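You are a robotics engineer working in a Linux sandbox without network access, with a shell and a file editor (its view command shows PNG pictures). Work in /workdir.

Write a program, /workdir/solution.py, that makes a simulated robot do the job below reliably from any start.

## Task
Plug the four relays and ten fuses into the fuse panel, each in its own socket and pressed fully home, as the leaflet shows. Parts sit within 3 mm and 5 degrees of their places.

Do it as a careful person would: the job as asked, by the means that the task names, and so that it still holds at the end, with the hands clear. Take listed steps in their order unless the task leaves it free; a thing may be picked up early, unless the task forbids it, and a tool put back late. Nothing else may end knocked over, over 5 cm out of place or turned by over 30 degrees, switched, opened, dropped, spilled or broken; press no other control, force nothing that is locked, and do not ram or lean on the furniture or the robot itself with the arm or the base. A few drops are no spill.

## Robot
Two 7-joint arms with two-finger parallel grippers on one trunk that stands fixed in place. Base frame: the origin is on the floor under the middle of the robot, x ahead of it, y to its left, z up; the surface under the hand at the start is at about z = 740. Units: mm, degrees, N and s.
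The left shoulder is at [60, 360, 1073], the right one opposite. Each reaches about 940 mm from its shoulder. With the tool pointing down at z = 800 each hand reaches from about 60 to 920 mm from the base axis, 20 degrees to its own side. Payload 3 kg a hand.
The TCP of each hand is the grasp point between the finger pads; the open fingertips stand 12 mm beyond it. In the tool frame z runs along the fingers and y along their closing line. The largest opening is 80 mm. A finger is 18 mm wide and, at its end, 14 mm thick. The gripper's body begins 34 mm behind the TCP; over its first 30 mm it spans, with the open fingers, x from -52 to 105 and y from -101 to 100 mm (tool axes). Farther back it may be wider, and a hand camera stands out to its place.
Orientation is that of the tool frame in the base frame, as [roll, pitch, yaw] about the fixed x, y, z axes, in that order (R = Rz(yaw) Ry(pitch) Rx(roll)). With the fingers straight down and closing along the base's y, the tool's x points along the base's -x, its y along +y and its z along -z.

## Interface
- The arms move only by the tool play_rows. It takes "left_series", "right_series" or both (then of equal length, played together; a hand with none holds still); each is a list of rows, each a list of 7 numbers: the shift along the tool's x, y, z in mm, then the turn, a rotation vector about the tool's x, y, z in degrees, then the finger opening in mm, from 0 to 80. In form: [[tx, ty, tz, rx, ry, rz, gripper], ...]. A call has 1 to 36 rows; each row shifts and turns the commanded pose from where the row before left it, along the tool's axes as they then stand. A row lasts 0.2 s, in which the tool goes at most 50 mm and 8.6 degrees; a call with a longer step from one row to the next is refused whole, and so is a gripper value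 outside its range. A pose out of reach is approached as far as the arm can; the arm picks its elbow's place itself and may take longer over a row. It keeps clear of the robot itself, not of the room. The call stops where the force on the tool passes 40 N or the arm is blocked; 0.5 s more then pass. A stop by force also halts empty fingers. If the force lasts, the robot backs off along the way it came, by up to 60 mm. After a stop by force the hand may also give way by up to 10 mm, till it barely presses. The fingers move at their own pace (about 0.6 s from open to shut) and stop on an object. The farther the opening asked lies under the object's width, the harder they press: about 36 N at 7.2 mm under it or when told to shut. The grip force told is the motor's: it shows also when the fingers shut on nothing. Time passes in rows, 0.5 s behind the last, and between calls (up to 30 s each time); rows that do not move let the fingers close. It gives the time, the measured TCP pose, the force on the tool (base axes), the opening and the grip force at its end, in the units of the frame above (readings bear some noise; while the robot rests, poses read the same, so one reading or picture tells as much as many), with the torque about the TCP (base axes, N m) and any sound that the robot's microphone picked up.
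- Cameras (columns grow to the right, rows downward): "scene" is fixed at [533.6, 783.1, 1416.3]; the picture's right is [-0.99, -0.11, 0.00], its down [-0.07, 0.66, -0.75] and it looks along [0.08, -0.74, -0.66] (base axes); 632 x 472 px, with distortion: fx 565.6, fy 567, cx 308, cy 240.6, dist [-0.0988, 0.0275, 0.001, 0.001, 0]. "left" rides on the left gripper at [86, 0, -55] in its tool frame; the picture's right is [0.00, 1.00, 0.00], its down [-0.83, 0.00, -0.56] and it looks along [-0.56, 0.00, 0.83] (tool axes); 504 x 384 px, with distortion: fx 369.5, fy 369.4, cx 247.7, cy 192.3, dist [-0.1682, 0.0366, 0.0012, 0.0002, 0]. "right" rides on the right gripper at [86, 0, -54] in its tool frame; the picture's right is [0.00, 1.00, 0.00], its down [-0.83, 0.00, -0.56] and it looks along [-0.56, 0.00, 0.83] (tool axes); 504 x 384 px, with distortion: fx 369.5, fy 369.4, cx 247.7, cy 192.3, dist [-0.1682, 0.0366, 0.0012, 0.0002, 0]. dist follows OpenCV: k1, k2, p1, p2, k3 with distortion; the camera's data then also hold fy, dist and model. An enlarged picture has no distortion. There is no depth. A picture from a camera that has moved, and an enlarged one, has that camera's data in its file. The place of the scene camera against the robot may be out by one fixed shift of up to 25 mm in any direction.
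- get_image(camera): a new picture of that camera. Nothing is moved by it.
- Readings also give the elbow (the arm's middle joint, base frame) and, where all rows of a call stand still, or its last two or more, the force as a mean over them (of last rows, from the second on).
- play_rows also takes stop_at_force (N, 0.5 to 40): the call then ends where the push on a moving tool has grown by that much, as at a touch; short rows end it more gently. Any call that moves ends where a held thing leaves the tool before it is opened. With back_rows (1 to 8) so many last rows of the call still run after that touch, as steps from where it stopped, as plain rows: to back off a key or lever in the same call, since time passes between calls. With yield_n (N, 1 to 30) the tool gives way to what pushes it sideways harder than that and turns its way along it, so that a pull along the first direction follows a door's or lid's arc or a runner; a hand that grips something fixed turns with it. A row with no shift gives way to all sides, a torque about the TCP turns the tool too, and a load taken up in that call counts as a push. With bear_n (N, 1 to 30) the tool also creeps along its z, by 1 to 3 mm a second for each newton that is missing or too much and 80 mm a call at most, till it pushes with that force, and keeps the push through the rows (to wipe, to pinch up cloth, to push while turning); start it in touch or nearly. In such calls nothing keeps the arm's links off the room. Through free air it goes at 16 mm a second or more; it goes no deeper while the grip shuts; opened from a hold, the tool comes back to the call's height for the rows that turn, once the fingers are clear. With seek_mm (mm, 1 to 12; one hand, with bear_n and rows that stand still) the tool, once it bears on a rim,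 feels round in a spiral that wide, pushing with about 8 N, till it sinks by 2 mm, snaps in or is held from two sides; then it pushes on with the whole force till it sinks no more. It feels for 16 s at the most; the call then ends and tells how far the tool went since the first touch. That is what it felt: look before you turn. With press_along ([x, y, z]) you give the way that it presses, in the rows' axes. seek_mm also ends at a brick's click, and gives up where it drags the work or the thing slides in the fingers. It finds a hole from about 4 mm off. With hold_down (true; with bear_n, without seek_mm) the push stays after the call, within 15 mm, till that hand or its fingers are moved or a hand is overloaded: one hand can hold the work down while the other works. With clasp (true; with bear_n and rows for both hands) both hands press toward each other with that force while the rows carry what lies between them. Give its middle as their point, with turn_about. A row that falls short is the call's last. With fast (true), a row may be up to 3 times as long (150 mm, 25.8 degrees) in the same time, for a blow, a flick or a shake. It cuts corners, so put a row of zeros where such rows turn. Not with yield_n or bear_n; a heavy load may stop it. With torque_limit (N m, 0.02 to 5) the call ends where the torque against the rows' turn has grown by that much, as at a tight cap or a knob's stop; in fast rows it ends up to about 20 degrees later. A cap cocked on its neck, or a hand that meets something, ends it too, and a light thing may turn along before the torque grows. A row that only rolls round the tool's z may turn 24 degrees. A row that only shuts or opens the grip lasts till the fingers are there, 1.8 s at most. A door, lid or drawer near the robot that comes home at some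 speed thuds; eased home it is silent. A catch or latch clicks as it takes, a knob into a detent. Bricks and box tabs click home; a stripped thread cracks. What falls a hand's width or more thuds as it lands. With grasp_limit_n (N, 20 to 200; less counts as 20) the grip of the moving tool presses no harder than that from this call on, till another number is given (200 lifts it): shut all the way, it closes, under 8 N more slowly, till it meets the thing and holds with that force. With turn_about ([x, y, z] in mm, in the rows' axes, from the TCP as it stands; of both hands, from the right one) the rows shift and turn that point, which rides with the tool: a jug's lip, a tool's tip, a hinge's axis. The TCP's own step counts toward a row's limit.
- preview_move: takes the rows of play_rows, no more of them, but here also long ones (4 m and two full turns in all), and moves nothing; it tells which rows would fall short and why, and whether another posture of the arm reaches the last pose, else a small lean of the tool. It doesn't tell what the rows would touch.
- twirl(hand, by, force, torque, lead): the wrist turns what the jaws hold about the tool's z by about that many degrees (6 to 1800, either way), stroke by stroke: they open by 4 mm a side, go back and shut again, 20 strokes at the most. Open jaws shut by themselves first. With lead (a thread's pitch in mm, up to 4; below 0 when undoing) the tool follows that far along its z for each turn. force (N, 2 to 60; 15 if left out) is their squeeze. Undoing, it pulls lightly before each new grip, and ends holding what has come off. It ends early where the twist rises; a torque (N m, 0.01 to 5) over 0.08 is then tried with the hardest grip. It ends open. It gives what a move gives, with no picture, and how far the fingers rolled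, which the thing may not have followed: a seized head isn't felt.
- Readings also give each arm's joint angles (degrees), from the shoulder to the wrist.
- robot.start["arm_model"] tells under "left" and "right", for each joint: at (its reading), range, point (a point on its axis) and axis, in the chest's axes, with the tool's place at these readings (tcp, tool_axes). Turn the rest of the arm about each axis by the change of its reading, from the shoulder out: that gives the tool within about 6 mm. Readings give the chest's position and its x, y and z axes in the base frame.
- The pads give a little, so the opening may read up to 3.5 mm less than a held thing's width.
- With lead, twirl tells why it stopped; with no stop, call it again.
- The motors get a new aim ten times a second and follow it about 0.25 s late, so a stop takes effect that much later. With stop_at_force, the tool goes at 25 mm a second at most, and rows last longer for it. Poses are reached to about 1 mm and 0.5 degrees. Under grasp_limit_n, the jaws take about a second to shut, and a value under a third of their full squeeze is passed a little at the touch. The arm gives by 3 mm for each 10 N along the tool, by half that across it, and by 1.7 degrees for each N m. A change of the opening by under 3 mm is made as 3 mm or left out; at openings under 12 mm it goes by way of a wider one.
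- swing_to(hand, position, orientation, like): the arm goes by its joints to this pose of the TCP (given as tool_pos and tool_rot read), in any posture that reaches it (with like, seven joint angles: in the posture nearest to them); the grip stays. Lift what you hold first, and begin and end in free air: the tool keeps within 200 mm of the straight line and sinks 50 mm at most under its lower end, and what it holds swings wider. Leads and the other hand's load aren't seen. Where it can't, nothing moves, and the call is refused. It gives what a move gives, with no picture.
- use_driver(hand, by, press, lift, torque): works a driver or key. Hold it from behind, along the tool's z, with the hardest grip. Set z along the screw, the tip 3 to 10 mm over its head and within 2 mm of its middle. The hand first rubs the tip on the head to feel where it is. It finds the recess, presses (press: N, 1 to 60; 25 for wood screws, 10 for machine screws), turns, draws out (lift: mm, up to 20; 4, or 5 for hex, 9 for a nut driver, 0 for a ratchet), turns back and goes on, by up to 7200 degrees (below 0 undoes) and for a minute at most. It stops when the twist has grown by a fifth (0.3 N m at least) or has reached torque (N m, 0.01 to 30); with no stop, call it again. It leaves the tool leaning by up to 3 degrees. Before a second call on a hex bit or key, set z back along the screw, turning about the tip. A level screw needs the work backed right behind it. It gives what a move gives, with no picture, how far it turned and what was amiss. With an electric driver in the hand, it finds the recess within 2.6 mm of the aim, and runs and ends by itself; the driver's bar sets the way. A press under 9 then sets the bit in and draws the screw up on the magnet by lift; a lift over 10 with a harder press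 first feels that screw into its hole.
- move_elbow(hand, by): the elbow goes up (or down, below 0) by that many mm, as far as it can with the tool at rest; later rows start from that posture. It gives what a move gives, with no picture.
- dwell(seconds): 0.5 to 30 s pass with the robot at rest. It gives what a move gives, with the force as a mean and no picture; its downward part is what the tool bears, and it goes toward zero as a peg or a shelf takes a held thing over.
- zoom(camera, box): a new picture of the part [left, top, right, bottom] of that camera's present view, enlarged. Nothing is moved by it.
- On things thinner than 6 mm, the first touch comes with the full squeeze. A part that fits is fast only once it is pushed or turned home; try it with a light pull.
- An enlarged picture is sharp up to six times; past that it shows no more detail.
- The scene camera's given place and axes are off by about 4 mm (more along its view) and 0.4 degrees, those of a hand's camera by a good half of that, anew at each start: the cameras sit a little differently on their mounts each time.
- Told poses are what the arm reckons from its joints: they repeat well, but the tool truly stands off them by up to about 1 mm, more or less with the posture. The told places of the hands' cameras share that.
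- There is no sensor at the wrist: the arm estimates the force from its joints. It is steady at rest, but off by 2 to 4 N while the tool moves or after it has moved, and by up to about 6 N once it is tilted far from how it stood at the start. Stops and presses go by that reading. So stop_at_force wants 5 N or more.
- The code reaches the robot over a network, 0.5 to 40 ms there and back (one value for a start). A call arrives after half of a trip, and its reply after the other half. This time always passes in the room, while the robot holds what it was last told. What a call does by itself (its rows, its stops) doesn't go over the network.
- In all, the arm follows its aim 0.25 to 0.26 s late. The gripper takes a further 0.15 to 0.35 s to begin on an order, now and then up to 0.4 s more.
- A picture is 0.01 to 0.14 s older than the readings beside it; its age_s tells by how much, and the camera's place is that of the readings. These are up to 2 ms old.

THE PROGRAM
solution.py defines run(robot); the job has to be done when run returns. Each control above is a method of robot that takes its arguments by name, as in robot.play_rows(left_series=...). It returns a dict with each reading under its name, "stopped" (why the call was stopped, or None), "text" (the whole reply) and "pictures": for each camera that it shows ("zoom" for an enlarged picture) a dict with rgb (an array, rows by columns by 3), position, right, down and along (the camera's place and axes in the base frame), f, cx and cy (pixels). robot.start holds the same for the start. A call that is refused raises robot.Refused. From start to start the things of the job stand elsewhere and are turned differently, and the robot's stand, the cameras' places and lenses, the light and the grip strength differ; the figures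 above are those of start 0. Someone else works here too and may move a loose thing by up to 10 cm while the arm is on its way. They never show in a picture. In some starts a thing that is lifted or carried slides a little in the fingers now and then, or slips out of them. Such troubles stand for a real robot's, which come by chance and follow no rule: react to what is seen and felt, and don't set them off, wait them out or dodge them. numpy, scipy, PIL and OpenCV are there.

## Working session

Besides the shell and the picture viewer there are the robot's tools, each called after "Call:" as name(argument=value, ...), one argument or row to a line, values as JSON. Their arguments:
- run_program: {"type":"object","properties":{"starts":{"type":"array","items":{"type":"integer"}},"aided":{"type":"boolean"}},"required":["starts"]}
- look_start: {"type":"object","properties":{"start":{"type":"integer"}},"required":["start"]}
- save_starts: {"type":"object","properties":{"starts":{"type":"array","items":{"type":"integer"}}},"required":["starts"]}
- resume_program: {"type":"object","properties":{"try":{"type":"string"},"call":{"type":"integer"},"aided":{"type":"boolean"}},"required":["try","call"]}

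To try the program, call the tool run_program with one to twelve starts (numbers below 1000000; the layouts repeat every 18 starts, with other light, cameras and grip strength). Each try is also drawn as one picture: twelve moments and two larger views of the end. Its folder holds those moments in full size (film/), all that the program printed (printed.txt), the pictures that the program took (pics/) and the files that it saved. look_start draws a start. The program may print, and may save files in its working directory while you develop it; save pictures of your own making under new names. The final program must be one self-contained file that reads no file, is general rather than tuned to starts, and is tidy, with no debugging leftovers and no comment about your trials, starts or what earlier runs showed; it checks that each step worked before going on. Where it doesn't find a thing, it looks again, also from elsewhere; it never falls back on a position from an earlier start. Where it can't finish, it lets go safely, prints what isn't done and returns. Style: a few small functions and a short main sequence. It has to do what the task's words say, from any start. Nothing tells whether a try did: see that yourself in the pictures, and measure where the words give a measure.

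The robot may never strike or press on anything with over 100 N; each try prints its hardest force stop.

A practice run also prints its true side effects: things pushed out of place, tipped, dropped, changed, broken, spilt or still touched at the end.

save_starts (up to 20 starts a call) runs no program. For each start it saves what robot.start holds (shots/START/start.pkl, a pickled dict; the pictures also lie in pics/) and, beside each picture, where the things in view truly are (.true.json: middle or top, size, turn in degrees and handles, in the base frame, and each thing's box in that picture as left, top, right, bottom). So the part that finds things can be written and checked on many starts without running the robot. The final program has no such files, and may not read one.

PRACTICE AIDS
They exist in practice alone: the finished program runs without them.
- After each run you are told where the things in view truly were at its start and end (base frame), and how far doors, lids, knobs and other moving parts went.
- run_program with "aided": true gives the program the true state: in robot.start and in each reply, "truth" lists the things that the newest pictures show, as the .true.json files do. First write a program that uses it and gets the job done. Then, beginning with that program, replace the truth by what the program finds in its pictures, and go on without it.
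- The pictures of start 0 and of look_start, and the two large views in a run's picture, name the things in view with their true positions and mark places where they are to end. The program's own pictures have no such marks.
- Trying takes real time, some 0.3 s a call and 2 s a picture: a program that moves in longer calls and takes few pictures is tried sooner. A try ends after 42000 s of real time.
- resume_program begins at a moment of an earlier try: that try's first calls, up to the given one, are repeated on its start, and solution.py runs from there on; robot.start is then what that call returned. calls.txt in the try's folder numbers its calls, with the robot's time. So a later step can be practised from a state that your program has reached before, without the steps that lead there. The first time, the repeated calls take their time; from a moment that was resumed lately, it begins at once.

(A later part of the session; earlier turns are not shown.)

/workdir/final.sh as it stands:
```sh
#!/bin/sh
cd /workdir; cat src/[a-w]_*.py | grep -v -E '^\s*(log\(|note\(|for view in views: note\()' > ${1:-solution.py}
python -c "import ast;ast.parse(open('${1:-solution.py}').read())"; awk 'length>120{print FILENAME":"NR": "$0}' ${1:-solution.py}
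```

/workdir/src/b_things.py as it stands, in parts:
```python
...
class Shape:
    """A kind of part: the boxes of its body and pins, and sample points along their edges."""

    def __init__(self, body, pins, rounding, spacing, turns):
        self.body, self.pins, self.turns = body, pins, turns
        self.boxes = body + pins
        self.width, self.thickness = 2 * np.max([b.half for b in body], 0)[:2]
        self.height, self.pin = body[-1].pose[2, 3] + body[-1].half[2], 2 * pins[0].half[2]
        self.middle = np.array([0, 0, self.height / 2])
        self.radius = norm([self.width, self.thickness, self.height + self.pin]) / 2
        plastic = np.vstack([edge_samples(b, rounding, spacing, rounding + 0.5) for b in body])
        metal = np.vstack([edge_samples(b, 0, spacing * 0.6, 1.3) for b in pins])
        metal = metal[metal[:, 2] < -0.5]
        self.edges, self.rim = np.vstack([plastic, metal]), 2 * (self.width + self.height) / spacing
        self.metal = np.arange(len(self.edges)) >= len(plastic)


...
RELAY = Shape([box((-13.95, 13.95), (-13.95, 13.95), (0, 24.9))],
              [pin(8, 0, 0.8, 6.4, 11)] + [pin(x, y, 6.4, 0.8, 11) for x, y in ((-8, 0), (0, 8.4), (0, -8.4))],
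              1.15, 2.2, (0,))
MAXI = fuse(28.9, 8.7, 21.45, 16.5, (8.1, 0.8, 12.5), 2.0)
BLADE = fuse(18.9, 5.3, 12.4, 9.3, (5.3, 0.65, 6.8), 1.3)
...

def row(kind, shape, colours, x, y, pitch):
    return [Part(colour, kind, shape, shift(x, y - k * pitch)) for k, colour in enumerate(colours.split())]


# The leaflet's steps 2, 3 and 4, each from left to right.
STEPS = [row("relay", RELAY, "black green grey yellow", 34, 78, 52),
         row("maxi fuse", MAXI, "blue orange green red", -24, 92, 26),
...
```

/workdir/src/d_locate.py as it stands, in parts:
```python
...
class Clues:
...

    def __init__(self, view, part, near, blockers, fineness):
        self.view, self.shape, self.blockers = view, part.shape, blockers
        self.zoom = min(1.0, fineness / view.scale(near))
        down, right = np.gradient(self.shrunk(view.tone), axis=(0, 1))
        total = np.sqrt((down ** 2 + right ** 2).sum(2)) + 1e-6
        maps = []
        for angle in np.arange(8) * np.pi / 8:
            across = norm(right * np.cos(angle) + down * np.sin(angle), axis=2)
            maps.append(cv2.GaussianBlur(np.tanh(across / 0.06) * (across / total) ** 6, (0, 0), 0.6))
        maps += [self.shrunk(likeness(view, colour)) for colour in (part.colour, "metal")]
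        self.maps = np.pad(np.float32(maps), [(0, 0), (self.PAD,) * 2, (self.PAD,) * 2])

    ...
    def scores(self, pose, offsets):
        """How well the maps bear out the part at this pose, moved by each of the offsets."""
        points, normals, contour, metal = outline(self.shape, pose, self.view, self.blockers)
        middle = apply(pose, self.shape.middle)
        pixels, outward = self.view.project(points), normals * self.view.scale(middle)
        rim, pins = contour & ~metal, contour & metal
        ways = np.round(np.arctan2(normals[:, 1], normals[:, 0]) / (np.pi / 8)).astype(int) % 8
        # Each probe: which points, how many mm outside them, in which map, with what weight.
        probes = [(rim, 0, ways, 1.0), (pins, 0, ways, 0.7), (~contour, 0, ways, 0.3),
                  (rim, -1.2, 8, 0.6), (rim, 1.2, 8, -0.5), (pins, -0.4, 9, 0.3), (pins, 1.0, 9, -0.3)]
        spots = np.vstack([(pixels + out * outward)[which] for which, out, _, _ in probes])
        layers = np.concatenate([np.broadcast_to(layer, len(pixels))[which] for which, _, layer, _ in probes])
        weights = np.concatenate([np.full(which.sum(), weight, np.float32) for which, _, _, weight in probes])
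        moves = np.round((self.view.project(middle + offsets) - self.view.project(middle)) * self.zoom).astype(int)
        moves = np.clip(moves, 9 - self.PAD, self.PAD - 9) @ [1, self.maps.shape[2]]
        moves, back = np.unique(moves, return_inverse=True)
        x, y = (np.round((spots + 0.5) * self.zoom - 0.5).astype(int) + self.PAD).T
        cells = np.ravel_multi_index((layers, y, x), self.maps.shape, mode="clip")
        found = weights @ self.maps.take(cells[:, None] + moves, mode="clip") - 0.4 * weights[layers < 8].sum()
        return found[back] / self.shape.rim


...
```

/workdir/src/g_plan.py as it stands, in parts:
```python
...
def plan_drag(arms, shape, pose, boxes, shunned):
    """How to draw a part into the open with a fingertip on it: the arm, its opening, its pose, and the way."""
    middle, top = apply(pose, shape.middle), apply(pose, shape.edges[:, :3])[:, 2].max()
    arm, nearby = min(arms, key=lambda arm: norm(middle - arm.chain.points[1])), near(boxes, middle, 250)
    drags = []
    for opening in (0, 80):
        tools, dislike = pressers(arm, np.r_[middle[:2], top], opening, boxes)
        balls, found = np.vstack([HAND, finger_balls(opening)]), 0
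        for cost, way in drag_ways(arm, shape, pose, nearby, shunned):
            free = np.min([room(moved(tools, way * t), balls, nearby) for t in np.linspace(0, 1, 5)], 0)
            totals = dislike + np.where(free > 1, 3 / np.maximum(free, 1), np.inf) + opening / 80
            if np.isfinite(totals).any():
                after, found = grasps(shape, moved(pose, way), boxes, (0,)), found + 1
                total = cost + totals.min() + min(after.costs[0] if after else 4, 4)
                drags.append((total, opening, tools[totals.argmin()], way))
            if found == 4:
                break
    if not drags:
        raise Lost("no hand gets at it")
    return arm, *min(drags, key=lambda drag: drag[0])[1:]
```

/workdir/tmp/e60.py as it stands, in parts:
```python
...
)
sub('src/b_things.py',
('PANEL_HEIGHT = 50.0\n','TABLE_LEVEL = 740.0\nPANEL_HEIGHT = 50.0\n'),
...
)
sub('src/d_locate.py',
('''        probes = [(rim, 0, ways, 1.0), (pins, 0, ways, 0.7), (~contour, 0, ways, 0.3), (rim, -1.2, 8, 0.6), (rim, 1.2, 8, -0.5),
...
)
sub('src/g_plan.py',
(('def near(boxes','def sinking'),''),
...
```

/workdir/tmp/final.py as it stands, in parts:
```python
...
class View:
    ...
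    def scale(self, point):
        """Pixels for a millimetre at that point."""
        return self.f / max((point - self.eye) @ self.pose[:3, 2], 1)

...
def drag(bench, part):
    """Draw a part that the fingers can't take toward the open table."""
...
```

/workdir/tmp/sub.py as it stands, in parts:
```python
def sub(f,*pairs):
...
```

```bash
cd /workdir; sed -n '/handling the parts/,$p' tmp/final.py
```

```text
# ---------------------------------------------------------------- handling the parts

# Where the pins are tried in turn, along the tool's x and y.
SEARCH = [[(0.4, 0), (1.3, 0), (-0.5, 0)], [(0.4, 0), (0.4, 0.8), (0.4, -0.8)], [(0.9, 0), (2.1, 0), (-1.3, 0)]]


def check_grip(arm, plan):
    if not -4 < arm.width - plan.width < 2:
        raise Trouble("it is not well between the fingers")


def second_look(bench, part, arm):
    """The pose of a part that is about to be grasped; where it is hidden from here, the known one."""
    pose = bench.poses[part.name]
    middle = apply(pose, part.shape.middle)
    view, boxes = arm.look(middle, 60), near(bench.boxes(part), middle, 150)
    if tint(part, pose, [view], boxes) is None:
        return pose
    seen, _ = relocate(part, view, pose, boxes, 8, np.arange(-12, 13, 4)[:, None] * UP)
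    seen, share = fit_part(part.shape, [view], seen, boxes, (1, 1, 0.05, 0.01, 0.01, 2), (1, 0.7, 0.5))
    if share < 0.55:
        raise Trouble("it is not where it was")
    return seen


def pick(bench, part, plan):
    """Grasp a part and lift it. A grasp that fails is shunned till the part has been lifted."""
    bench.shunned.append(plan.tool)
    arm, down = bench.use(plan.arm), sinking(plan.tool)
    arm.approach(moved(plan.tool, -12 * down) @ shift(z=-45), plan.tool, bench.boxes())
    arm.grip(plan.width + 2 * plan.play)
    seen = second_look(bench, part, arm)
    tool, bench.poses[part.name] = seen @ inv(bench.poses[part.name]) @ plan.tool, seen
    low = tip_level(tool, plan.width) < lowest(part.shape, seen) + TIP_GAP + 0.6
    if not arm.line(moved(tool, -12 * down), moved(tool, -4 * down), step=5, stop_at_force=9):
        raise Trouble("the fingers met something")
    arm.touch(moved(tool, 3 * low * down))
    level = arm.pose[2, 3] if arm.pose[2, 3] > tool[2, 3] - 2 else tool[2, 3]
    if level > arm.aim[2, 3] + 0.8:
        arm.line(moved(arm.aim, (level - arm.aim[2, 3]) * UP))
    arm.grip(0)
    arm.hold = inv(arm.pose) @ tool @ plan.hold
    arm.hold[1, 3] = plan.hold[1, 3]
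    check_grip(arm, plan)
    bench.shunned.clear()
    arm.line(moved(arm.aim, -8 * down), moved(arm.aim, -45 * down), step=15)
    check_grip(arm, plan)


def let_go(arm):
    arm.hold = None
    arm.grip(arm.width + 6)
    arm.line(moved(arm.aim, 10 * UP), moved(arm.aim, 45 * UP))


def land(arm, tool, above, below):
    """Lower the hand till it touches, slowly from a little above a tool pose to a little below; True at a touch."""
    return arm.touch(moved(tool, above * UP), 9, 5) or arm.touch(moved(tool, -below * UP))


def put(bench, part, plan):
    """Lay the held part down at the plan's goal."""
    arm, tool = plan.arm, plan.goal @ inv(plan.arm.hold)
    arm.approach(moved(tool, 35 * UP), tool, bench.boxes(part))
    check_grip(arm, plan)
    land(arm, tool, 7, 3)
    bench.poses[part.name] = moved(plan.goal, (arm.pose - tool)[:3, 3] * [1, 1, 0])
    let_go(arm)


def check_roll(bench, part):
    """Look down on a relay that was just laid down, to be sure which way round its pins are."""
    arm, pose, boxes = bench.arms[0], bench.poses[part.name], bench.boxes(part)
    pins = apply(pose, -5 * UP)
    arm.view_from_above(pins, 170, boxes)
    view = arm.look(apply(pose, 7 * UP), 75)
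    rolls = [relocate(part, view, pose @ turn(z=roll), near(boxes, pins, 150), 4, np.outer((-4, 0, 4), UP))
             for roll in (0, 90, 180, 270)]
    bench.poses[part.name] = max(rolls, key=lambda found: found[1])[0]


def sight(bench, part, arm, goal):
    """Look at the held part with its pins on the panel: renew its pose in the hand, and give the socket's pose."""
    shape, held, boxes = part.shape, arm.pose @ arm.hold, near(bench.boxes(part), goal[:3, 3], 150)
    tips = -shape.pin * UP
    view = arm.look(apply(held, tips / 2), 55)
    panel = fit_panel(view, bench.panel, boxes + placed(held, shape.boxes),
                      (0.7, 0.7, 0.2, 0.05, 0.05, 0.2), (1.2, 1, 0.8, 0.5))[0]
    socket, closing = panel @ inv(bench.panel) @ goal, arm.pose[:3, 1]
    held = shift(z=-lowest(shape, inv(socket) @ held)) @ held
    tries = []
    for reach, tilts, slack in ((2, [0], 0.3), (6, range(-20, 21, 4), 3)):
        seen, _ = relocate(part, view, held, boxes, reach, np.outer(tilts, closing))
        seen = shift(z=-lowest(shape, inv(socket) @ seen)) @ seen
        seen, share = fit_part(shape, [view], seen, boxes, np.r_[1, 1, 0.03, 0.3 + slack * np.abs(closing)],
                               (1, 0.7, 0.5, 0.3), tips)
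        tries.append((share - slack / 30, seen))
        if share > 0.8:
            break
    share, seen = max(tries, key=lambda found: found[0])
    if share < 0.4:
        raise Trouble("it has shifted in the fingers")
    arm.hold = inv(arm.pose) @ seen
    return socket


def bear_down(arm, tool, force):
    """Sink on the upright line of a tool pose till that force is met; True where something snaps home first.

    The arm gives by turning about its shoulder, so the aim is led toward the shoulder as the load grows."""
    out = tool[:3, 3] - arm.chain.points[1]
    slant = 0.72 * out[2] * out * [1, 1, 0] / (out[:2] @ out[:2])
    while arm.aim[2, 3] > tool[2, 3] - 25 and arm.pose[2, 3] > tool[2, 3] - 0.5:
        sag = max(arm.pose[2, 3] - arm.aim[2, 3], 0)
        moving = arm.line(moved(tool, (arm.aim[2, 3] - 1.5 - tool[2, 3]) * UP + slant * min(sag + 0.8, 2 * sag)))
        if "snap" in (arm.heard or ""):
            return True
        if not moving or arm.force[2] > force or norm((arm.pose - tool)[:2, 3]) > 2.5:
            break
    return False


def unload(arm, rise):
    """Take the push off, then rise."""
    arm.line(arm.pose, moved(arm.pose, rise * UP), step=5)


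def feel_panel(bench, part, arm, goal):
    """Set the held part's pins down beside their slots and look: gives the socket's pose."""
    tool = goal @ inv(arm.hold)
    for aside in (-3.5, 4):
        beside = moved(tool, part.shape.pin * UP + aside * unit(tool[:3, 0] * [1, 1, 0]))
        if land(arm, beside, 7, 5):
            return sight(bench, part, arm, goal)
        arm.line(moved(beside, 7 * UP))
    raise Trouble("its pins do not meet the panel")


def probe(arm, part, socket, offset):
    """Try the pins at one place and push on if they enter: whether the part snapped home, and how proud it stands."""
    depth, tool = part.shape.pin, socket @ inv(arm.hold)
    tool = moved(tool, unit(tool[:3, :2].T * [1, 1, 0]).T @ offset)
    arm.line(moved(arm.aim, 2 * UP), moved(tool, (depth + 2) * UP), moved(tool, (depth + 1) * UP), step=3)
    home = bear_down(arm, tool, 12)
    if not home and arm.pose[2, 3] < tool[2, 3] + depth - 0.9:
        home = bear_down(arm, tool, 32)
    return home, arm.pose[2, 3] - tool[2, 3] if norm((arm.pose - tool)[:2, 3]) < 2 else depth - 1


def plug(bench, part, plan):
    """Feel the held part's pins into their slots and push it in; True where it snapped home."""
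    arm, depth, tool = plan.arm, part.shape.pin, plan.goal @ inv(plan.arm.hold)
    arm.approach(moved(tool, (depth + 30) * UP), tool, bench.boxes(part))
    for offsets in SEARCH:
        check_grip(arm, plan)
        socket = feel_panel(bench, part, arm, plan.goal)
        for offset in offsets:
            home, proud = probe(arm, part, socket, offset)
            if home or proud < 3:
                bench.poses[part.name] = socket
                unload(arm, 0)
                let_go(arm)
                return home
            if proud < depth - 0.9:
                unload(arm, depth + 6)
                break
            unload(arm, 3)
    raise Trouble("its pins do not find their slots")


def press(bench, part):
    """Press on a plugged part's head with shut fingertips, and feel whether it is home."""
    arm, socket = bench.arms[0], bench.poses[part.name]
    yaw = np.degrees(np.arctan2(-arm.aim[0, 1], arm.aim[1, 1]))
    tool = hand_pose(apply(socket, (part.shape.height + 12) * UP), yaw, 0)
    arm.grip(0)
    arm.line(moved(tool, (part.shape.pin + 8) * UP))
    arm.touch(moved(tool, -3 * UP))
    home = bear_down(arm, tool, 33) or -1.5 < arm.pose[2, 3] - tool[2, 3] < 0.6
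    unload(arm, 50)
    if not home:
        raise Trouble("it is not home")


def drag(bench, part):
    """Draw a part that the fingers can't take toward the open table."""
    pose = bench.poses[part.name]
    arm, opening, tool, way = plan_drag(bench.arms, part.shape, pose, bench.boxes(part), bench.shunned)
    bench.shunned.append(tool)
    bench.use(arm).grip(opening)
    arm.approach(moved(tool, 45 * UP), tool, bench.boxes())
    land(arm, tool, 6, 4)
    arm.line(moved(arm.aim, -2 * UP), moved(arm.aim, way - 2 * UP), step=4, stop_at_force=20)
    bench.poses[part.name] = moved(pose, (arm.pose - tool)[:3, 3] * [1, 1, 0])
    arm.line(moved(arm.aim, 50 * UP))


def set_down(bench, part):
    """Lay the held part on a free spot of the table, or else on what is under it."""
    arm, boxes = bench.arms[0], bench.boxes(part)
    above = open_spot(bench.panel, boxes) + 70 * UP
    tools = np.array([hand_pose(above, yaw, lean) for yaw in range(-90, 91, 45) for lean in (0, 25, 50)])
    with suppress(Trouble):
        arm.go(tools, boxes, 4 * np.abs((tools @ arm.hold)[:, 2, 2]))
    arm.touch(moved(arm.aim, (above[2] - 70 - arm.aim[2, 3]) * UP), 7, 3)
    bench.poses[part.name] = arm.pose @ arm.hold
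    let_go(arm)


def recover(bench, part):
    """After trouble, rise and empty the hand."""
    arm = bench.arms[0]
    if arm.hold is not None:
        arm.grip(0)
        bench.poses[part.name] = arm.pose @ arm.hold
        arm.hold = arm.hold if arm.width > 1.5 else None
    arm.line(moved(arm.aim, 40 * UP), step=15)
    if arm.hold is not None:
        set_down(bench, part)


def advance(bench, part):
    """Take a part one step on its way: into the open, to the panel's edge, or home."""
    plan = plan_way(bench.arms, part, bench.poses[part.name], bench.panel, bench.boxes(part), bench.shunned)
    if plan is None or len(bench.shunned) % 4 == 3:
        drag(bench, part)
        find(bench, part)
        return
    pick(bench, part, plan)
    if plan.goal[2, 2] > 0.9:
        if not plug(bench, part, plan):
            press(bench, part)
        bench.home.add(part.name)
        return
    put(bench, part, plan)
    if plan.goal[2, 3] < bench.panel[2, 3]:
        find(bench, part)
    elif part.shape is RELAY:
        check_roll(bench, part)


def fit_in(bench, part):
    """Get one part home. After each trouble it is sought afresh, and if trouble lasts, its surroundings too."""
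    troubles, lost = 0, part.name not in bench.poses
    bench.shunned.clear()
    for _ in range(14):
        if part.name in bench.home:
            return
        try:
            if lost:
                find(bench, part)
            if lost and troubles % 3 == 2:
                survey(bench, two_views(bench, bench.poses[part.name][:3, 3], 340, 400))
            lost = part.name not in bench.poses
            if not lost:
                advance(bench, part)
        except Lost as trouble:
            print(f"{part.name}: {trouble}")
            return
        except MISHAPS as trouble:
            print(f"{part.name}: {trouble}; trying again")
            troubles, lost = troubles + 1, True
            attempt(recover, bench, part)


def review(bench):
    """Look at the panel: a part that doesn't show in its socket is not home after all."""
    arm = bench.arm_for(bench.panel[:3, 3])
    arm.view_from_above(bench.panel[:3, 3], 340, bench.boxes(), (0, -30, 30), 24)
    view = arm.look(bench.panel[:3, 3], 260)
    for part in [part for part in PARTS if part.name in bench.home]:
        colour = tint(part, bench.poses[part.name], [view], bench.boxes(part))
        if colour is not None and colour < 0.15:
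            print(f"{part.name}: it is not in its socket")
            bench.home.remove(part.name)
            del bench.poses[part.name]


def attempt(action, *arguments):
    """Try an action up to three times; True where it worked."""
    for _ in range(3):
        try:
            action(*arguments)
            return True
        except MISHAPS as trouble:
            print(trouble)
    return False


def complete(bench, parts):
    """Get these parts home and check them by sight, going once more over any that are not."""
    for _ in range(2):
        for part in parts:
            fit_in(bench, part)
        attempt(review, bench)
        if all(part.name in bench.home for part in parts):
            return


def run(robot):
    bench, due = Bench(robot), []
    if attempt(take_stock, bench):
        for step in STEPS:
            due += step
            complete(bench, due)
    bench.park()
    undone = [part.name for part in PARTS if part.name not in bench.home]
    print("Not done: " + ", ".join(undone) if undone else "All relays and fuses are home.")
```

```bash
cd /workdir; export OMP_NUM_THREADS=1 OPENBLAS_NUM_THREADS=1; python - <<'E'
import sys; sys.path.insert(0,'tmp')
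from sub import sub
sub('src/b_things.py',('self.body, self.pins, self.turns = body, pins, turns\n        self.boxes = body + pins\n','self.boxes, self.pins, self.turns = body + pins, pins, turns\n'),
('def row(kind','def socket_row(kind'),
(('STEPS = [row','PARTS ='),'''STEPS = [socket_row("relay", RELAY, "black green grey yellow", 34, 78, 52),
         socket_row("maxi fuse", MAXI, "blue orange green red", -24, 92, 26),
         socket_row("blade fuse", BLADE, "yellow red green brown blue purple", -24, -18, 16.5)]
'''),
('''and sample points along their edges."""''','''points along their edges, and the turns in which it fits."""'''))
sub('src/d_locate.py',('view, part, near, blockers','view, part, point, blockers'),('view.scale(near)','view.scale(point)'),
('spots = np.vstack','places = np.vstack'),('(spots + 0.5)','(places + 0.5)'))
sub('src/g_plan.py',('key=lambda drag: drag[0]','key=lambda option: option[0]'))
E
./final.sh tmp/final.py; python tmp/lint.py tmp/final.py | grep -v -E " (x|y|a|b|t)$"; sed -n 1,30p tmp/t11.py | cut -c1-160; cd tmp; timeout 550 python t34.py
```

```text
unused globals ['run']
long locate 28
long sight 23
unused attrs set()
functions 156
import sys; sys.path.insert(0,'/workdir/tmp')
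from data import *
from multiprocessing import Pool
R=pickle.load(open('/workdir/tmp/poses.pkl','rb')); T=pickle.load(open('/workdir/tmp/truths.pkl','rb'))
def fixed(s):
    panel,tr=T[s]; b=placed(panel,HOUSING+PLATE+TABLE+WALLS+CABLE)
    t=tr['leaflet']; b+=placed(shift(*t['centre'])@turn(z=t['yaw']+90)@shift(-96.5,0,-133),LEAFLET)
    for n,h in zip(('fuse holder','relay holder'),HOLDERS): t=tr[n]; b+=placed(shift(*t['centre'])@turn(z=t['yaw']+90)@shift(z=-9),[h])
    return b
def scene(s):
    class Rb: start=pickle.load(open(f'/workdir/shots/{s}/start.pkl','rb'))
    arms=[Arm(Rb,'right'),Arm(Rb,'left')]; panel=T[s][0]; fx=fixed(s)
    P={n:settled(BYNAME[n].shape,p,fx) for ss,n,p in R if ss==s}
    return arms,panel,fx,P
def play(arms,part,pose,panel,fx,boxes):
    t0=time.time(); txt=f'{part.name} {apply(inv(panel),apply(pose,part.shape.middle)).round()} up{pose[2,:3].round(1)}'; n=0; odd=False; sh=[]; ok=False
    bench=Bench.__new__(Bench); bench.panel,bench.fixed=panel,fx
    try:
        for n in range(7):
            pl=plan_way(arms,part,pose,panel,boxes,sh)
            if pl is None:
                a,op,tool,way=plan_drag(arms,part.shape,pose,boxes,sh); sh.append(tool); pose=moved(pose,way); txt+=f' | drag {a.hand[0]}{op} {way[:2].round()} 
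                ax=np.abs(pose[2,:3]).argmax(); pose=turned(pose,part.shape.middle,np.degrees(np.cross(pose[:3,ax]*np.sign(pose[2,ax]),UP)))
                pose=shift(z=bench.ground(apply(pose,part.shape.middle))[2]-lowest(part.shape,pose))@pose
                continue
            if pl.arm is not arms[0]: arms.reverse()
            e=pl.goal@inv(pl.hold)
            txt+=f' | {pl.arm.hand[0]} w{pl.width:.0f} p{pl.play:.1f} lean {np.degrees(np.arccos(-pl.tool[2,2])):.0f}>{np.degrees(np.arccos(-e[2,2])):.0f}'
            odd|=abs(pl.width-part.shape.width)>.1 or pl.play!=4.5
            pose=pl.goal
11 True green maxi fuse [ 92.  26. -42.] up[ 0.1  1.  -0.2] | drag l80 [ 0. 40.] lean 20 | drag l80 [ 0. 80.] lean 12 | l w29 p4.5 lean 0>0 y-56 | l w29 p4.5 lean 80>10 t 31.9
11 True green blade fuse [ 88. -78. -45.] up[ 0.   1.  -0.3] | drag r80 [ -0. -80.] lean 12 | r w19 p4.5 lean 10>10 y-56 | r w19 p4.5 lean 80>10 t 15.7
10 True blue blade fuse [-88. -39. -42.] up[-0.4  0.  -0.9] | r w5 p4.5 lean 1>39 open | r w5 p4.5 lean 10>20 open | r w19 p4.5 lean 20>70 y-84 | r w19 p4.5 lean 80>10 t 10.0
11 True blue blade fuse [ 125. -141.  -47.] up[-0.  1. -0.] | drag r0 [-40. -69.] lean 20 | r w19 p4.5 lean 0>0 y-84 | r w19 p4.5 lean 80>10 t 14.0
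4 True blue blade fuse [ 77. -81. -41.] up[ 0.  1. -0.] | drag r0 [ -0. -80.] lean 6 | r w19 p4.5 lean 0>0 y-84 | r w19 p4.5 lean 80>10 t 14.3
10 True green maxi fuse [ 79. -45. -40.] up[ 0.  1. -0.] | drag r0 [ -0. -80.] lean 0 | r w29 p4.5 lean 0>0 y-56 | r w29 p4.5 lean 80>10 t 21.4
1 True black relay [230. 289. -36.] up[ 0. -1. -0.] | drag l0 [-80.   0.] lean 20 | l w28 p4.5 lean 0>0 y-56 | r w28 p4.5 lean 80>10 t 16.4
7 True yellow blade fuse [110. -88. -40.] up[-1. -0.  0.] | r w5 p6.1 lean 10>10 open | r w19 p4.5 lean 20>70 y-70 | r w19 p4.5 lean 80>10 t 19.8
```

```bash
cd /workdir; cp solution.py tmp/solution_030_debug.py; ./final.sh; cp solution.py tmp/final_v1.py; grep -n -E "log\(|note\(|traceback|open\(" solution.py
```

```text
287:# Hues as log(red / green) and log(green / blue); greys as ranges of log brightness against the table's wood.
306:        self.tone = np.log(cv2.GaussianBlur(self.rgb.astype(np.float32), (0, 0), 0.8) + 25)
311:        logs = np.log(smooth + 12)
```

Call:
run_program(
  starts=[3006,3007,3008,3009,3010,3011,3012,3013,3014],
)

```text
start 3006: the program ran to its end; ended at 1212 s after 792 calls; force stops 0; side effects: none; picture: runs/031_start3006/film.png
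truly, at the start (base frame, mm): black relay middle [799.0, 147.0, 754.0], turned 16.0 degrees; green relay middle [582.0, 173.0, 754.0], turned -17.0 degrees; grey relay middle [800.0, 264.0, 754.0], turned -69.0 degrees; yellow relay middle [722.0, 368.0, 754.0], turned 51.0 degrees; blue maxi fuse middle [608.0, 19.0, 750.0], turned -173.0 degrees; orange maxi fuse middle [802.0, -407.0, 744.0], turned 120.0 degrees; green maxi fuse middle [769.0, -99.0, 750.0], turned 3.0 degrees; red maxi fuse middle [760.0, -202.0, 744.0], turned -86.0 degrees; yellow blade fuse middle [812.0, -257.0, 743.0], turned -83.0 degrees; red blade fuse middle [488.0, -173.0, 743.0], turned -33.0 degrees; green blade fuse middle [590.0, -202.0, 743.0], turned 147.0 degrees; brown blade fuse middle [823.0, -164.0, 743.0], turned -107.0 degrees; blue blade fuse middle [473.0, -237.0, 743.0], turned -102.0 degrees; purple blade fuse middle [598.0, -167.0, 743.0], turned -118.0 degrees; relay holder middle [685.0, 255.0, 749.0], turned -90.0 degrees; fuse holder middle [685.0, -275.0, 749.0], turned -90.0 degrees
truly, at the end (base frame, mm): black relay middle [719.0, 78.0, 797.0], turned -90.0 degrees; green relay middle [719.0, 26.0, 797.0], turned -90.0 degrees; grey relay middle [719.0, -26.0, 798.0], turned -90.0 degrees; yellow relay middle [719.0, -78.0, 797.0], turned -90.0 degrees; blue maxi fuse middle [661.0, 92.0, 795.0], turned -90.0 degrees; orange maxi fuse middle [661.0, 66.0, 795.0], turned -90.0 degrees; green maxi fuse middle [661.0, 40.0, 795.0], turned -90.0 degrees; red maxi fuse middle [661.0, 14.0, 795.0], turned -90.0 degrees; yellow blade fuse middle [661.0, -18.0, 794.0], turned -90.0 degrees; red blade fuse middle [661.0, -35.0, 793.0], turned -90.0 degrees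; green blade fuse middle [661.0, -51.0, 793.0], turned -90.0 degrees; brown blade fuse middle [661.0, -68.0, 794.0], turned -90.0 degrees; blue blade fuse middle [661.0, -84.0, 793.0], turned -90.0 degrees; purple blade fuse middle [661.0, -101.0, 793.0], turned -90.0 degrees
All relays and fuses are home.

start 3007: the program ran to its end; ended at 1276 s after 815 calls; force stops 0; side effects: none; picture: runs/031_start3007/film.png
truly, at the start (base frame, mm): black relay middle [916.0, 283.0, 754.0], turned -68.0 degrees; green relay middle [519.0, 340.0, 754.0], turned 81.0 degrees; grey relay middle [518.0, 167.0, 754.0], turned 163.0 degrees; yellow relay middle [526.0, 224.0, 754.0], turned -73.0 degrees; blue maxi fuse middle [784.0, -281.0, 744.0], turned -110.0 degrees; orange maxi fuse middle [500.0, 16.0, 744.0], turned -128.0 degrees; green maxi fuse middle [833.0, -404.0, 744.0], turned 12.0 degrees; red maxi fuse middle [626.0, -171.0, 744.0], turned -113.0 degrees; yellow blade fuse middle [670.0, -398.0, 743.0], turned 22.0 degrees; red blade fuse middle [786.0, -224.0, 743.0], turned -137.0 degrees; green blade fuse middle [765.0, -162.0, 743.0], turned 129.0 degrees; brown blade fuse middle [537.0, -227.0, 743.0], turned 174.0 degrees; blue blade fuse middle [596.0, -226.0, 743.0], turned -35.0 degrees; purple blade fuse middle [533.0, -136.0, 743.0], turned -83.0 degrees; fuse holder middle [685.0, -275.0, 749.0], turned -90.0 degrees; relay holder middle [685.0, 255.0, 749.0], turned -90.0 degrees
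truly, at the end (base frame, mm): black relay middle [719.0, 78.0, 798.0], turned -90.0 degrees; green relay middle [719.0, 26.0, 797.0], turned -90.0 degrees; grey relay middle [719.0, -26.0, 797.0], turned -90.0 degrees; yellow relay middle [719.0, -78.0, 797.0], turned -90.0 degrees; blue maxi fuse middle [661.0, 92.0, 796.0], turned -90.0 degrees; orange maxi fuse middle [661.0, 66.0, 795.0], turned -90.0 degrees; green maxi fuse middle [661.0, 40.0, 795.0], turned -90.0 degrees; red maxi fuse middle [661.0, 14.0, 795.0], turned -90.0 degrees; yellow blade fuse middle [661.0, -18.0, 793.0], turned -90.0 degrees; red blade fuse middle [661.0, -35.0, 793.0], turned -90.0 degrees; green blade fuse middle [661.0, -51.0, 793.0], turned -90.0 degrees; brown blade fuse middle [661.0, -68.0, 793.0], turned -90.0 degrees; blue blade fuse middle [661.0, -84.0, 793.0], turned -90.0 degrees; purple blade fuse middle [661.0, -101.0, 793.0], turned -90.0 degrees
All relays and fuses are home.

start 3008: the program ran to its end; ended at 1421 s after 932 calls; force stops 0; side effects: none; picture: runs/031_start3008/film.png
truly, at the start (base frame, mm): black relay middle [708.0, 122.0, 754.0], turned -118.0 degrees; green relay middle [542.0, 109.0, 757.0], turned 90.0 degrees; grey relay middle [692.0, 60.0, 754.0], turned 133.0 degrees; yellow relay middle [612.0, 117.0, 754.0], turned 93.0 degrees; blue maxi fuse middle [396.0, -299.0, 744.0], turned 135.0 degrees; orange maxi fuse middle [692.0, -302.0, 744.0], turned -69.0 degrees; green maxi fuse middle [787.0, -266.0, 744.0], turned -54.0 degrees; red maxi fuse middle [725.0, -241.0, 744.0], turned 21.0 degrees; yellow blade fuse middle [467.0, -91.0, 743.0], turned 111.0 degrees; red blade fuse middle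 [332.0, -358.0, 743.0], turned -107.0 degrees; green blade fuse middle [625.0, -416.0, 743.0], turned 115.0 degrees; brown blade fuse middle [442.0, -178.0, 743.0], turned -115.0 degrees; blue blade fuse middle [729.0, -427.0, 743.0], turned -36.0 degrees; purple blade fuse middle [556.0, -207.0, 743.0], turned 154.0 degrees; fuse holder middle [585.0, -325.0, 749.0], turned -90.0 degrees; relay holder middle [585.0, 205.0, 749.0], turned -90.0 degrees
truly, at the end (base frame, mm): black relay middle [619.0, 28.0, 798.0], turned -90.0 degrees; green relay middle [619.0, -24.0, 797.0], turned -90.0 degrees; grey relay middle [619.0, -76.0, 798.0], turned -90.0 degrees; yellow relay middle [619.0, -128.0, 797.0], turned -90.0 degrees; blue maxi fuse middle [561.0, 42.0, 795.0], turned -90.0 degrees; orange maxi fuse middle [561.0, 16.0, 795.0], turned -90.0 degrees; green maxi fuse middle [561.0, -10.0, 795.0], turned -90.0 degrees; red maxi fuse middle [561.0, -36.0, 795.0], turned -90.0 degrees; yellow blade fuse middle [561.0, -68.0, 793.0], turned 90.0 degrees; red blade fuse middle [561.0, -85.0, 793.0], turned -90.0 degrees; green blade fuse middle [561.0, -101.0, 793.0], turned -90.0 degrees; brown blade fuse middle [561.0, -118.0, 793.0], turned -90.0 degrees; blue blade fuse middle [561.0, -134.0, 793.0], turned -90.0 degrees; purple blade fuse middle [561.0, -151.0, 793.0], turned -90.0 degrees; fuse holder middle [585.0, -325.0, 749.0], turned -90.0 degrees; relay holder middle [585.0, 205.0, 749.0], turned -90.0 degrees
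red blade fuse: its pins do not meet the panel; trying again
All relays and fuses are home.

start 3009: the program ran to its end; ended at 1576 s after 1123 calls; force stops 0; side effects: none; picture: runs/031_start3009/film.png
truly, at the start (base frame, mm): black relay middle [771.0, -80.0, 759.0], turned 0.0 degrees; green relay middle [548.0, 291.0, 754.0], turned -1.0 degrees; grey relay middle [613.0, 157.0, 758.0], turned 66.0 degrees; yellow relay middle [843.0, 212.0, 754.0], turned -10.0 degrees; blue maxi fuse middle [684.0, -141.0, 750.0], turned -101.0 degrees; orange maxi fuse middle [712.0, -453.0, 744.0], turned -84.0 degrees; green maxi fuse middle [881.0, -364.0, 744.0], turned -100.0 degrees; red maxi fuse middle [510.0, -61.0, 744.0], turned 1.0 degrees; yellow blade fuse middle [609.0, -76.0, 749.0], turned 163.0 degrees; red blade fuse middle [799.0, -326.0, 743.0], turned -165.0 degrees; green blade fuse middle [521.0, -135.0, 743.0], turned 85.0 degrees; brown blade fuse middle [493.0, -180.0, 743.0], turned -84.0 degrees; blue blade fuse middle [538.0, 5.0, 743.0], turned 176.0 degrees; purple blade fuse middle [515.0, -283.0, 743.0], turned 110.0 degrees; relay holder middle [685.0, 255.0, 749.0], turned -90.0 degrees; leaflet middle [933.0, -50.0, 873.0], turned -84.0 degrees
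truly, at the end (base frame, mm): black relay middle [719.0, 78.0, 798.0], turned -90.0 degrees; green relay middle [719.0, 26.0, 797.0], turned -90.0 degrees; grey relay middle [719.0, -26.0, 798.0], turned -90.0 degrees; yellow relay middle [719.0, -78.0, 798.0], turned -90.0 degrees; blue maxi fuse middle [661.0, 92.0, 795.0], turned -90.0 degrees; orange maxi fuse middle [661.0, 66.0, 795.0], turned -90.0 degrees; green maxi fuse middle [661.0, 40.0, 796.0], turned -90.0 degrees; red maxi fuse middle [661.0, 14.0, 795.0], turned -90.0 degrees; yellow blade fuse middle [661.0, -18.0, 793.0], turned 90.0 degrees; red blade fuse middle [661.0, -34.0, 793.0], turned -90.0 degrees; green blade fuse middle [661.0, -51.0, 793.0], turned -90.0 degrees; brown blade fuse middle [661.0, -68.0, 793.0], turned -90.0 degrees; blue blade fuse middle [661.0, -84.0, 793.0], turned -90.0 degrees; purple blade fuse middle [661.0, -101.0, 793.0], turned -90.0 degrees
green relay: it is not well between the fingers; trying again
All relays and fuses are home.

start 3010: the program ran to its end; ended at 1543 s after 908 calls; force stops 1, the hardest at 52 N; side effects: none; picture: runs/031_start3010/film.png
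truly, at the start (base frame, mm): black relay middle [630.0, 205.0, 758.0], turned 90.0 degrees; green relay middle [779.0, 105.0, 757.0], turned 0.0 degrees; grey relay middle [774.0, 265.0, 754.0], turned -11.0 degrees; yellow relay middle [895.0, 253.0, 754.0], turned 150.0 degrees; blue maxi fuse middle [486.0, -215.0, 744.0], turned 49.0 degrees; orange maxi fuse middle [520.0, -115.0, 744.0], turned 162.0 degrees; green maxi fuse middle [765.0, -279.0, 744.0], turned -3.0 degrees; red maxi fuse middle [822.0, -166.0, 744.0], turned -73.0 degrees; yellow blade fuse middle [848.0, -324.0, 743.0], turned -124.0 degrees; red blade fuse middle [510.0, -56.0, 743.0], turned 73.0 degrees; green blade fuse middle [569.0, -57.0, 743.0], turned -129.0 degrees; brown blade fuse middle [803.0, -112.0, 743.0], turned -68.0 degrees; purple blade fuse middle [601.0, 97.0, 747.0], turned 180.0 degrees; fuse holder middle [685.0, -225.0, 749.0], turned -90.0 degrees; relay holder middle [685.0, 305.0, 749.0], turned -90.0 degrees; leaflet middle [963.0, -51.0, 873.0], turned -87.0 degrees
truly, at the end (base frame, mm): black relay middle [719.0, 128.0, 798.0], turned -90.0 degrees; green relay middle [719.0, 75.0, 797.0], turned -90.0 degrees; grey relay middle [719.0, 24.0, 798.0], turned -90.0 degrees; yellow relay middle [719.0, -28.0, 797.0], turned -90.0 degrees; blue maxi fuse middle [661.0, 142.0, 795.0], turned -90.0 degrees; orange maxi fuse middle [661.0, 116.0, 796.0], turned -90.0 degrees; green maxi fuse middle [661.0, 90.0, 795.0], turned -90.0 degrees; red maxi fuse middle [661.0, 64.0, 795.0], turned -90.0 degrees; yellow blade fuse middle [661.0, 32.0, 794.0], turned -90.0 degrees; red blade fuse middle [661.0, 15.0, 793.0], turned -90.0 degrees; green blade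 fuse middle [661.0, -1.0, 793.0], turned -90.0 degrees; brown blade fuse middle [661.0, -18.0, 793.0], turned -90.0 degrees; blue blade fuse middle [661.0, -34.0, 793.0], turned -90.0 degrees; purple blade fuse middle [661.0, -51.0, 793.0], turned -90.0 degrees; relay holder middle [685.0, 305.0, 749.0], turned -90.0 degrees
All relays and fuses are home.

start 3011: the program ran to its end; ended at 1364 s after 862 calls; force stops 0; side effects: none; picture: runs/031_start3011/film.png
truly, at the start (base frame, mm): black relay middle [540.0, 339.0, 754.0], turned -101.0 degrees; green relay middle [453.0, 151.0, 754.0], turned -96.0 degrees; grey relay middle [819.0, 367.0, 754.0], turned -147.0 degrees; yellow relay middle [542.0, 200.0, 754.0], turned 46.0 degrees; blue maxi fuse middle [793.0, 65.0, 744.0], turned -3.0 degrees; orange maxi fuse middle [676.0, -168.0, 744.0], turned 22.0 degrees; green maxi fuse middle [784.0, -88.0, 744.0], turned -2.0 degrees; red maxi fuse middle [878.0, -394.0, 744.0], turned -41.0 degrees; yellow blade fuse middle [745.0, -148.0, 748.0], turned -90.0 degrees; red blade fuse middle [838.0, -286.0, 743.0], turned -19.0 degrees; green blade fuse middle [849.0, -211.0, 743.0], turned -72.0 degrees; brown blade fuse middle [526.0, -27.0, 743.0], turned 82.0 degrees; blue blade fuse middle [670.0, -432.0, 743.0], turned -143.0 degrees; purple blade fuse middle [596.0, -21.0, 746.0], turned -179.0 degrees; relay holder middle [685.0, 255.0, 749.0], turned -90.0 degrees; fuse holder middle [685.0, -275.0, 749.0], turned -90.0 degrees
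truly, at the end (base frame, mm): black relay middle [719.0, 78.0, 797.0], turned -90.0 degrees; green relay middle [719.0, 26.0, 797.0], turned -90.0 degrees; grey relay middle [719.0, -26.0, 798.0], turned -90.0 degrees; yellow relay middle [719.0, -78.0, 797.0], turned -90.0 degrees; blue maxi fuse middle [661.0, 92.0, 796.0], turned 90.0 degrees; orange maxi fuse middle [661.0, 66.0, 795.0], turned -90.0 degrees; green maxi fuse middle [661.0, 40.0, 795.0], turned -90.0 degrees; red maxi fuse middle [661.0, 14.0, 795.0], turned -90.0 degrees; yellow blade fuse middle [661.0, -18.0, 794.0], turned -90.0 degrees; red blade fuse middle [661.0, -35.0, 793.0], turned -90.0 degrees; green blade fuse middle [661.0, -51.0, 794.0], turned -90.0 degrees; brown blade fuse middle [661.0, -68.0, 793.0], turned -90.0 degrees; blue blade fuse middle [661.0, -84.0, 793.0], turned -90.0 degrees; purple blade fuse middle [661.0, -101.0, 793.0], turned -90.0 degrees
green blade fuse: it is not where it was; trying again
All relays and fuses are home.

start 3012: the program ran to its end; ended at 1471 s after 916 calls; force stops 0; side effects: none; picture: runs/031_start3012/film.png
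truly, at the start (base frame, mm): black relay middle [484.0, 230.0, 754.0], turned 21.0 degrees; green relay middle [537.0, -123.0, 755.0], turned -179.0 degrees; grey relay middle [758.0, 242.0, 754.0], turned 128.0 degrees; yellow relay middle [539.0, -51.0, 757.0], turned 180.0 degrees; blue maxi fuse middle [812.0, -275.0, 744.0], turned 139.0 degrees; orange maxi fuse middle [638.0, -426.0, 744.0], turned 52.0 degrees; green maxi fuse middle [490.0, -178.0, 744.0], turned -167.0 degrees; red maxi fuse middle [485.0, -304.0, 744.0], turned 157.0 degrees; yellow blade fuse middle [412.0, -354.0, 743.0], turned 90.0 degrees; red blade fuse middle [759.0, -245.0, 743.0], turned -41.0 degrees; green blade fuse middle [399.0, -113.0, 743.0], turned -102.0 degrees; brown blade fuse middle [559.0, -329.0, 743.0], turned -73.0 degrees; blue blade fuse middle [530.0, -228.0, 743.0], turned -107.0 degrees; purple blade fuse middle [762.0, -342.0, 743.0], turned 63.0 degrees; relay holder middle [635.0, 205.0, 749.0], turned -90.0 degrees; fuse holder middle [635.0, -325.0, 749.0], turned -90.0 degrees
truly, at the end (base frame, mm): black relay middle [669.0, 28.0, 798.0], turned -90.0 degrees; green relay middle [669.0, -24.0, 798.0], turned -90.0 degrees; grey relay middle [669.0, -77.0, 798.0], turned -90.0 degrees; yellow relay middle [669.0, -128.0, 798.0], turned -90.0 degrees; blue maxi fuse middle [611.0, 42.0, 796.0], turned -90.0 degrees; orange maxi fuse middle [611.0, 16.0, 795.0], turned 90.0 degrees; green maxi fuse middle [611.0, -10.0, 795.0], turned -90.0 degrees; red maxi fuse middle [611.0, -36.0, 795.0], turned -90.0 degrees; yellow blade fuse middle [611.0, -68.0, 793.0], turned -90.0 degrees; red blade fuse middle [611.0, -85.0, 793.0], turned -90.0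 degrees; green blade fuse middle [611.0, -101.0, 793.0], turned -90.0 degrees; brown blade fuse middle [611.0, -118.0, 794.0], turned -90.0 degrees; blue blade fuse middle [611.0, -134.0, 794.0], turned -90.0 degrees; purple blade fuse middle [611.0, -151.0, 793.0], turned -90.0 degrees; fuse holder middle [635.0, -325.0, 749.0], turned -90.0 degrees
green relay: its pins do not meet the panel; trying again
All relays and fuses are home.

start 3013: the program ran to its end; ended at 1297 s after 811 calls; force stops 0; side effects: none; picture: runs/031_start3013/film.png
truly, at the start (base frame, mm): black relay middle [498.0, 14.0, 759.0], turned -179.0 degrees; green relay middle [441.0, 167.0, 754.0], turned 36.0 degrees; grey relay middle [734.0, 122.0, 754.0], turned -144.0 degrees; yellow relay middle [717.0, 304.0, 754.0], turned 78.0 degrees; blue maxi fuse middle [740.0, -243.0, 744.0], turned 88.0 degrees; orange maxi fuse middle [705.0, -185.0, 744.0], turned -17.0 degrees; green maxi fuse middle [717.0, -330.0, 744.0], turned 153.0 degrees; red maxi fuse middle [490.0, -320.0, 744.0], turned 16.0 degrees; yellow blade fuse middle [692.0, -86.0, 749.0], turned -125.0 degrees; red blade fuse middle [472.0, -146.0, 743.0], turned 101.0 degrees; green blade fuse middle [678.0, -54.0, 743.0], turned -155.0 degrees; brown blade fuse middle [467.0, -209.0, 743.0], turned -9.0 degrees; blue blade fuse middle [729.0, 67.0, 743.0], turned -170.0 degrees; purple blade fuse middle [433.0, 42.0, 743.0], turned -136.0 degrees; relay holder middle [585.0, 255.0, 749.0], turned -90.0 degrees; fuse holder middle [570.0, -306.0, 749.0], turned -87.0 degrees
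truly, at the end (base frame, mm): black relay middle [619.0, 78.0, 797.0], turned -90.0 degrees; green relay middle [619.0, 26.0, 798.0], turned -90.0 degrees; grey relay middle [619.0, -26.0, 798.0], turned -90.0 degrees; yellow relay middle [619.0, -78.0, 798.0], turned -90.0 degrees; blue maxi fuse middle [561.0, 92.0, 795.0], turned -90.0 degrees; orange maxi fuse middle [561.0, 66.0, 795.0], turned -90.0 degrees; green maxi fuse middle [561.0, 40.0, 795.0], turned -90.0 degrees; red maxi fuse middle [561.0, 14.0, 795.0], turned -90.0 degrees; yellow blade fuse middle [561.0, -18.0, 793.0], turned -90.0 degrees; red blade fuse middle [561.0, -35.0, 793.0], turned -90.0 degrees; green blade fuse middle [561.0, -51.0, 793.0], turned -90.0 degrees; brown blade fuse middle [561.0, -68.0, 794.0], turned -90.0 degrees; blue blade fuse middle [561.0, -84.0, 793.0], turned -90.0 degrees; purple blade fuse middle [561.0, -101.0, 793.0], turned -90.0 degrees; fuse holder middle [570.0, -306.0, 749.0], turned -87.0 degrees; relay holder middle [585.0, 255.0, 749.0], turned -90.0 degrees
All relays and fuses are home.

start 3014: the program ran to its end; ended at 1224 s after 807 calls; force stops 0; side effects: none; picture: runs/031_start3014/film.png
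truly, at the start (base frame, mm): black relay middle [580.0, 471.0, 754.0], turned 147.0 degrees; green relay middle [390.0, 239.0, 754.0], turned 24.0 degrees; grey relay middle [719.0, 278.0, 754.0], turned 79.0 degrees; yellow relay middle [690.0, 479.0, 754.0], turned -63.0 degrees; blue maxi fuse middle [706.0, -67.0, 744.0], turned 175.0 degrees; orange maxi fuse middle [743.0, -167.0, 744.0], turned -8.0 degrees; green maxi fuse middle [648.0, -290.0, 744.0], turned -157.0 degrees; red maxi fuse middle [452.0, -293.0, 744.0], turned 101.0 degrees; yellow blade fuse middle [666.0, -147.0, 743.0], turned 166.0 degrees; red blade fuse middle [392.0, -83.0, 743.0], turned -104.0 degrees; green blade fuse middle [459.0, -220.0, 743.0], turned -84.0 degrees; brown blade fuse middle [459.0, -49.0, 743.0], turned 66.0 degrees; blue blade fuse middle [577.0, -291.0, 743.0], turned 66.0 degrees; purple blade fuse middle [417.0, 50.0, 743.0], turned -146.0 degrees; fuse holder middle [585.0, -175.0, 749.0], turned -90.0 degrees; relay holder middle [585.0, 355.0, 749.0], turned -90.0 degrees
truly, at the end (base frame, mm): black relay middle [619.0, 178.0, 798.0], turned -90.0 degrees; green relay middle [619.0, 126.0, 797.0], turned -90.0 degrees; grey relay middle [619.0, 74.0, 797.0], turned -90.0 degrees; yellow relay middle [619.0, 22.0, 798.0], turned -90.0 degrees; blue maxi fuse middle [561.0, 192.0, 796.0], turned -90.0 degrees; orange maxi fuse middle [561.0, 166.0, 796.0], turned -90.0 degrees; green maxi fuse middle [561.0, 140.0, 795.0], turned -90.0 degrees; red maxi fuse middle [561.0, 114.0, 795.0], turned -90.0 degrees; yellow blade fuse middle [561.0, 82.0, 793.0], turned -90.0 degrees; red blade fuse middle [561.0, 65.0, 793.0], turned -90.0 degrees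; green blade fuse middle [561.0, 49.0, 793.0], turned -90.0 degrees; brown blade fuse middle [561.0, 32.0, 793.0], turned -90.0 degrees; blue blade fuse middle [561.0, 16.0, 793.0], turned -90.0 degrees; purple blade fuse middle [561.0, -1.0, 794.0], turned -90.0 degrees; relay holder middle [585.0, 355.0, 749.0], turned -90.0 degrees
All relays and fuses are home.
```

```bash
cd /workdir; cmp solution.py tmp/final_v1.py && echo same; grep -v -E "^[0-9]+ [0-9.]+ s (swing_to|zoom|play_rows)$" runs/031_start3010/calls.txt | cut -c1-200 | sed 's/^[0-9]* [0-9.]* s //' | sort | uniq -c | sort -rn | head; ls runs/031_start3010/pics | wc -l; ls runs/031_start3010/pics | sed -n 1,12p; ls runs/031_start3010/film
```

```text
same
274
000_left.json
000_left.png
000_right.json
000_right.png
000_scene.json
000_scene.png
003_zoom.json
003_zoom.png
011_zoom.json
011_zoom.png
014_zoom.json
014_zoom.png
00_0s.png
01_41s.png
02_80s.png
03_137s.png
04_220s.png
05_347s.png
06_523s.png
07_719s.png
08_984s.png
09_1150s.png
10_1343s.png
11_1543s.png
```

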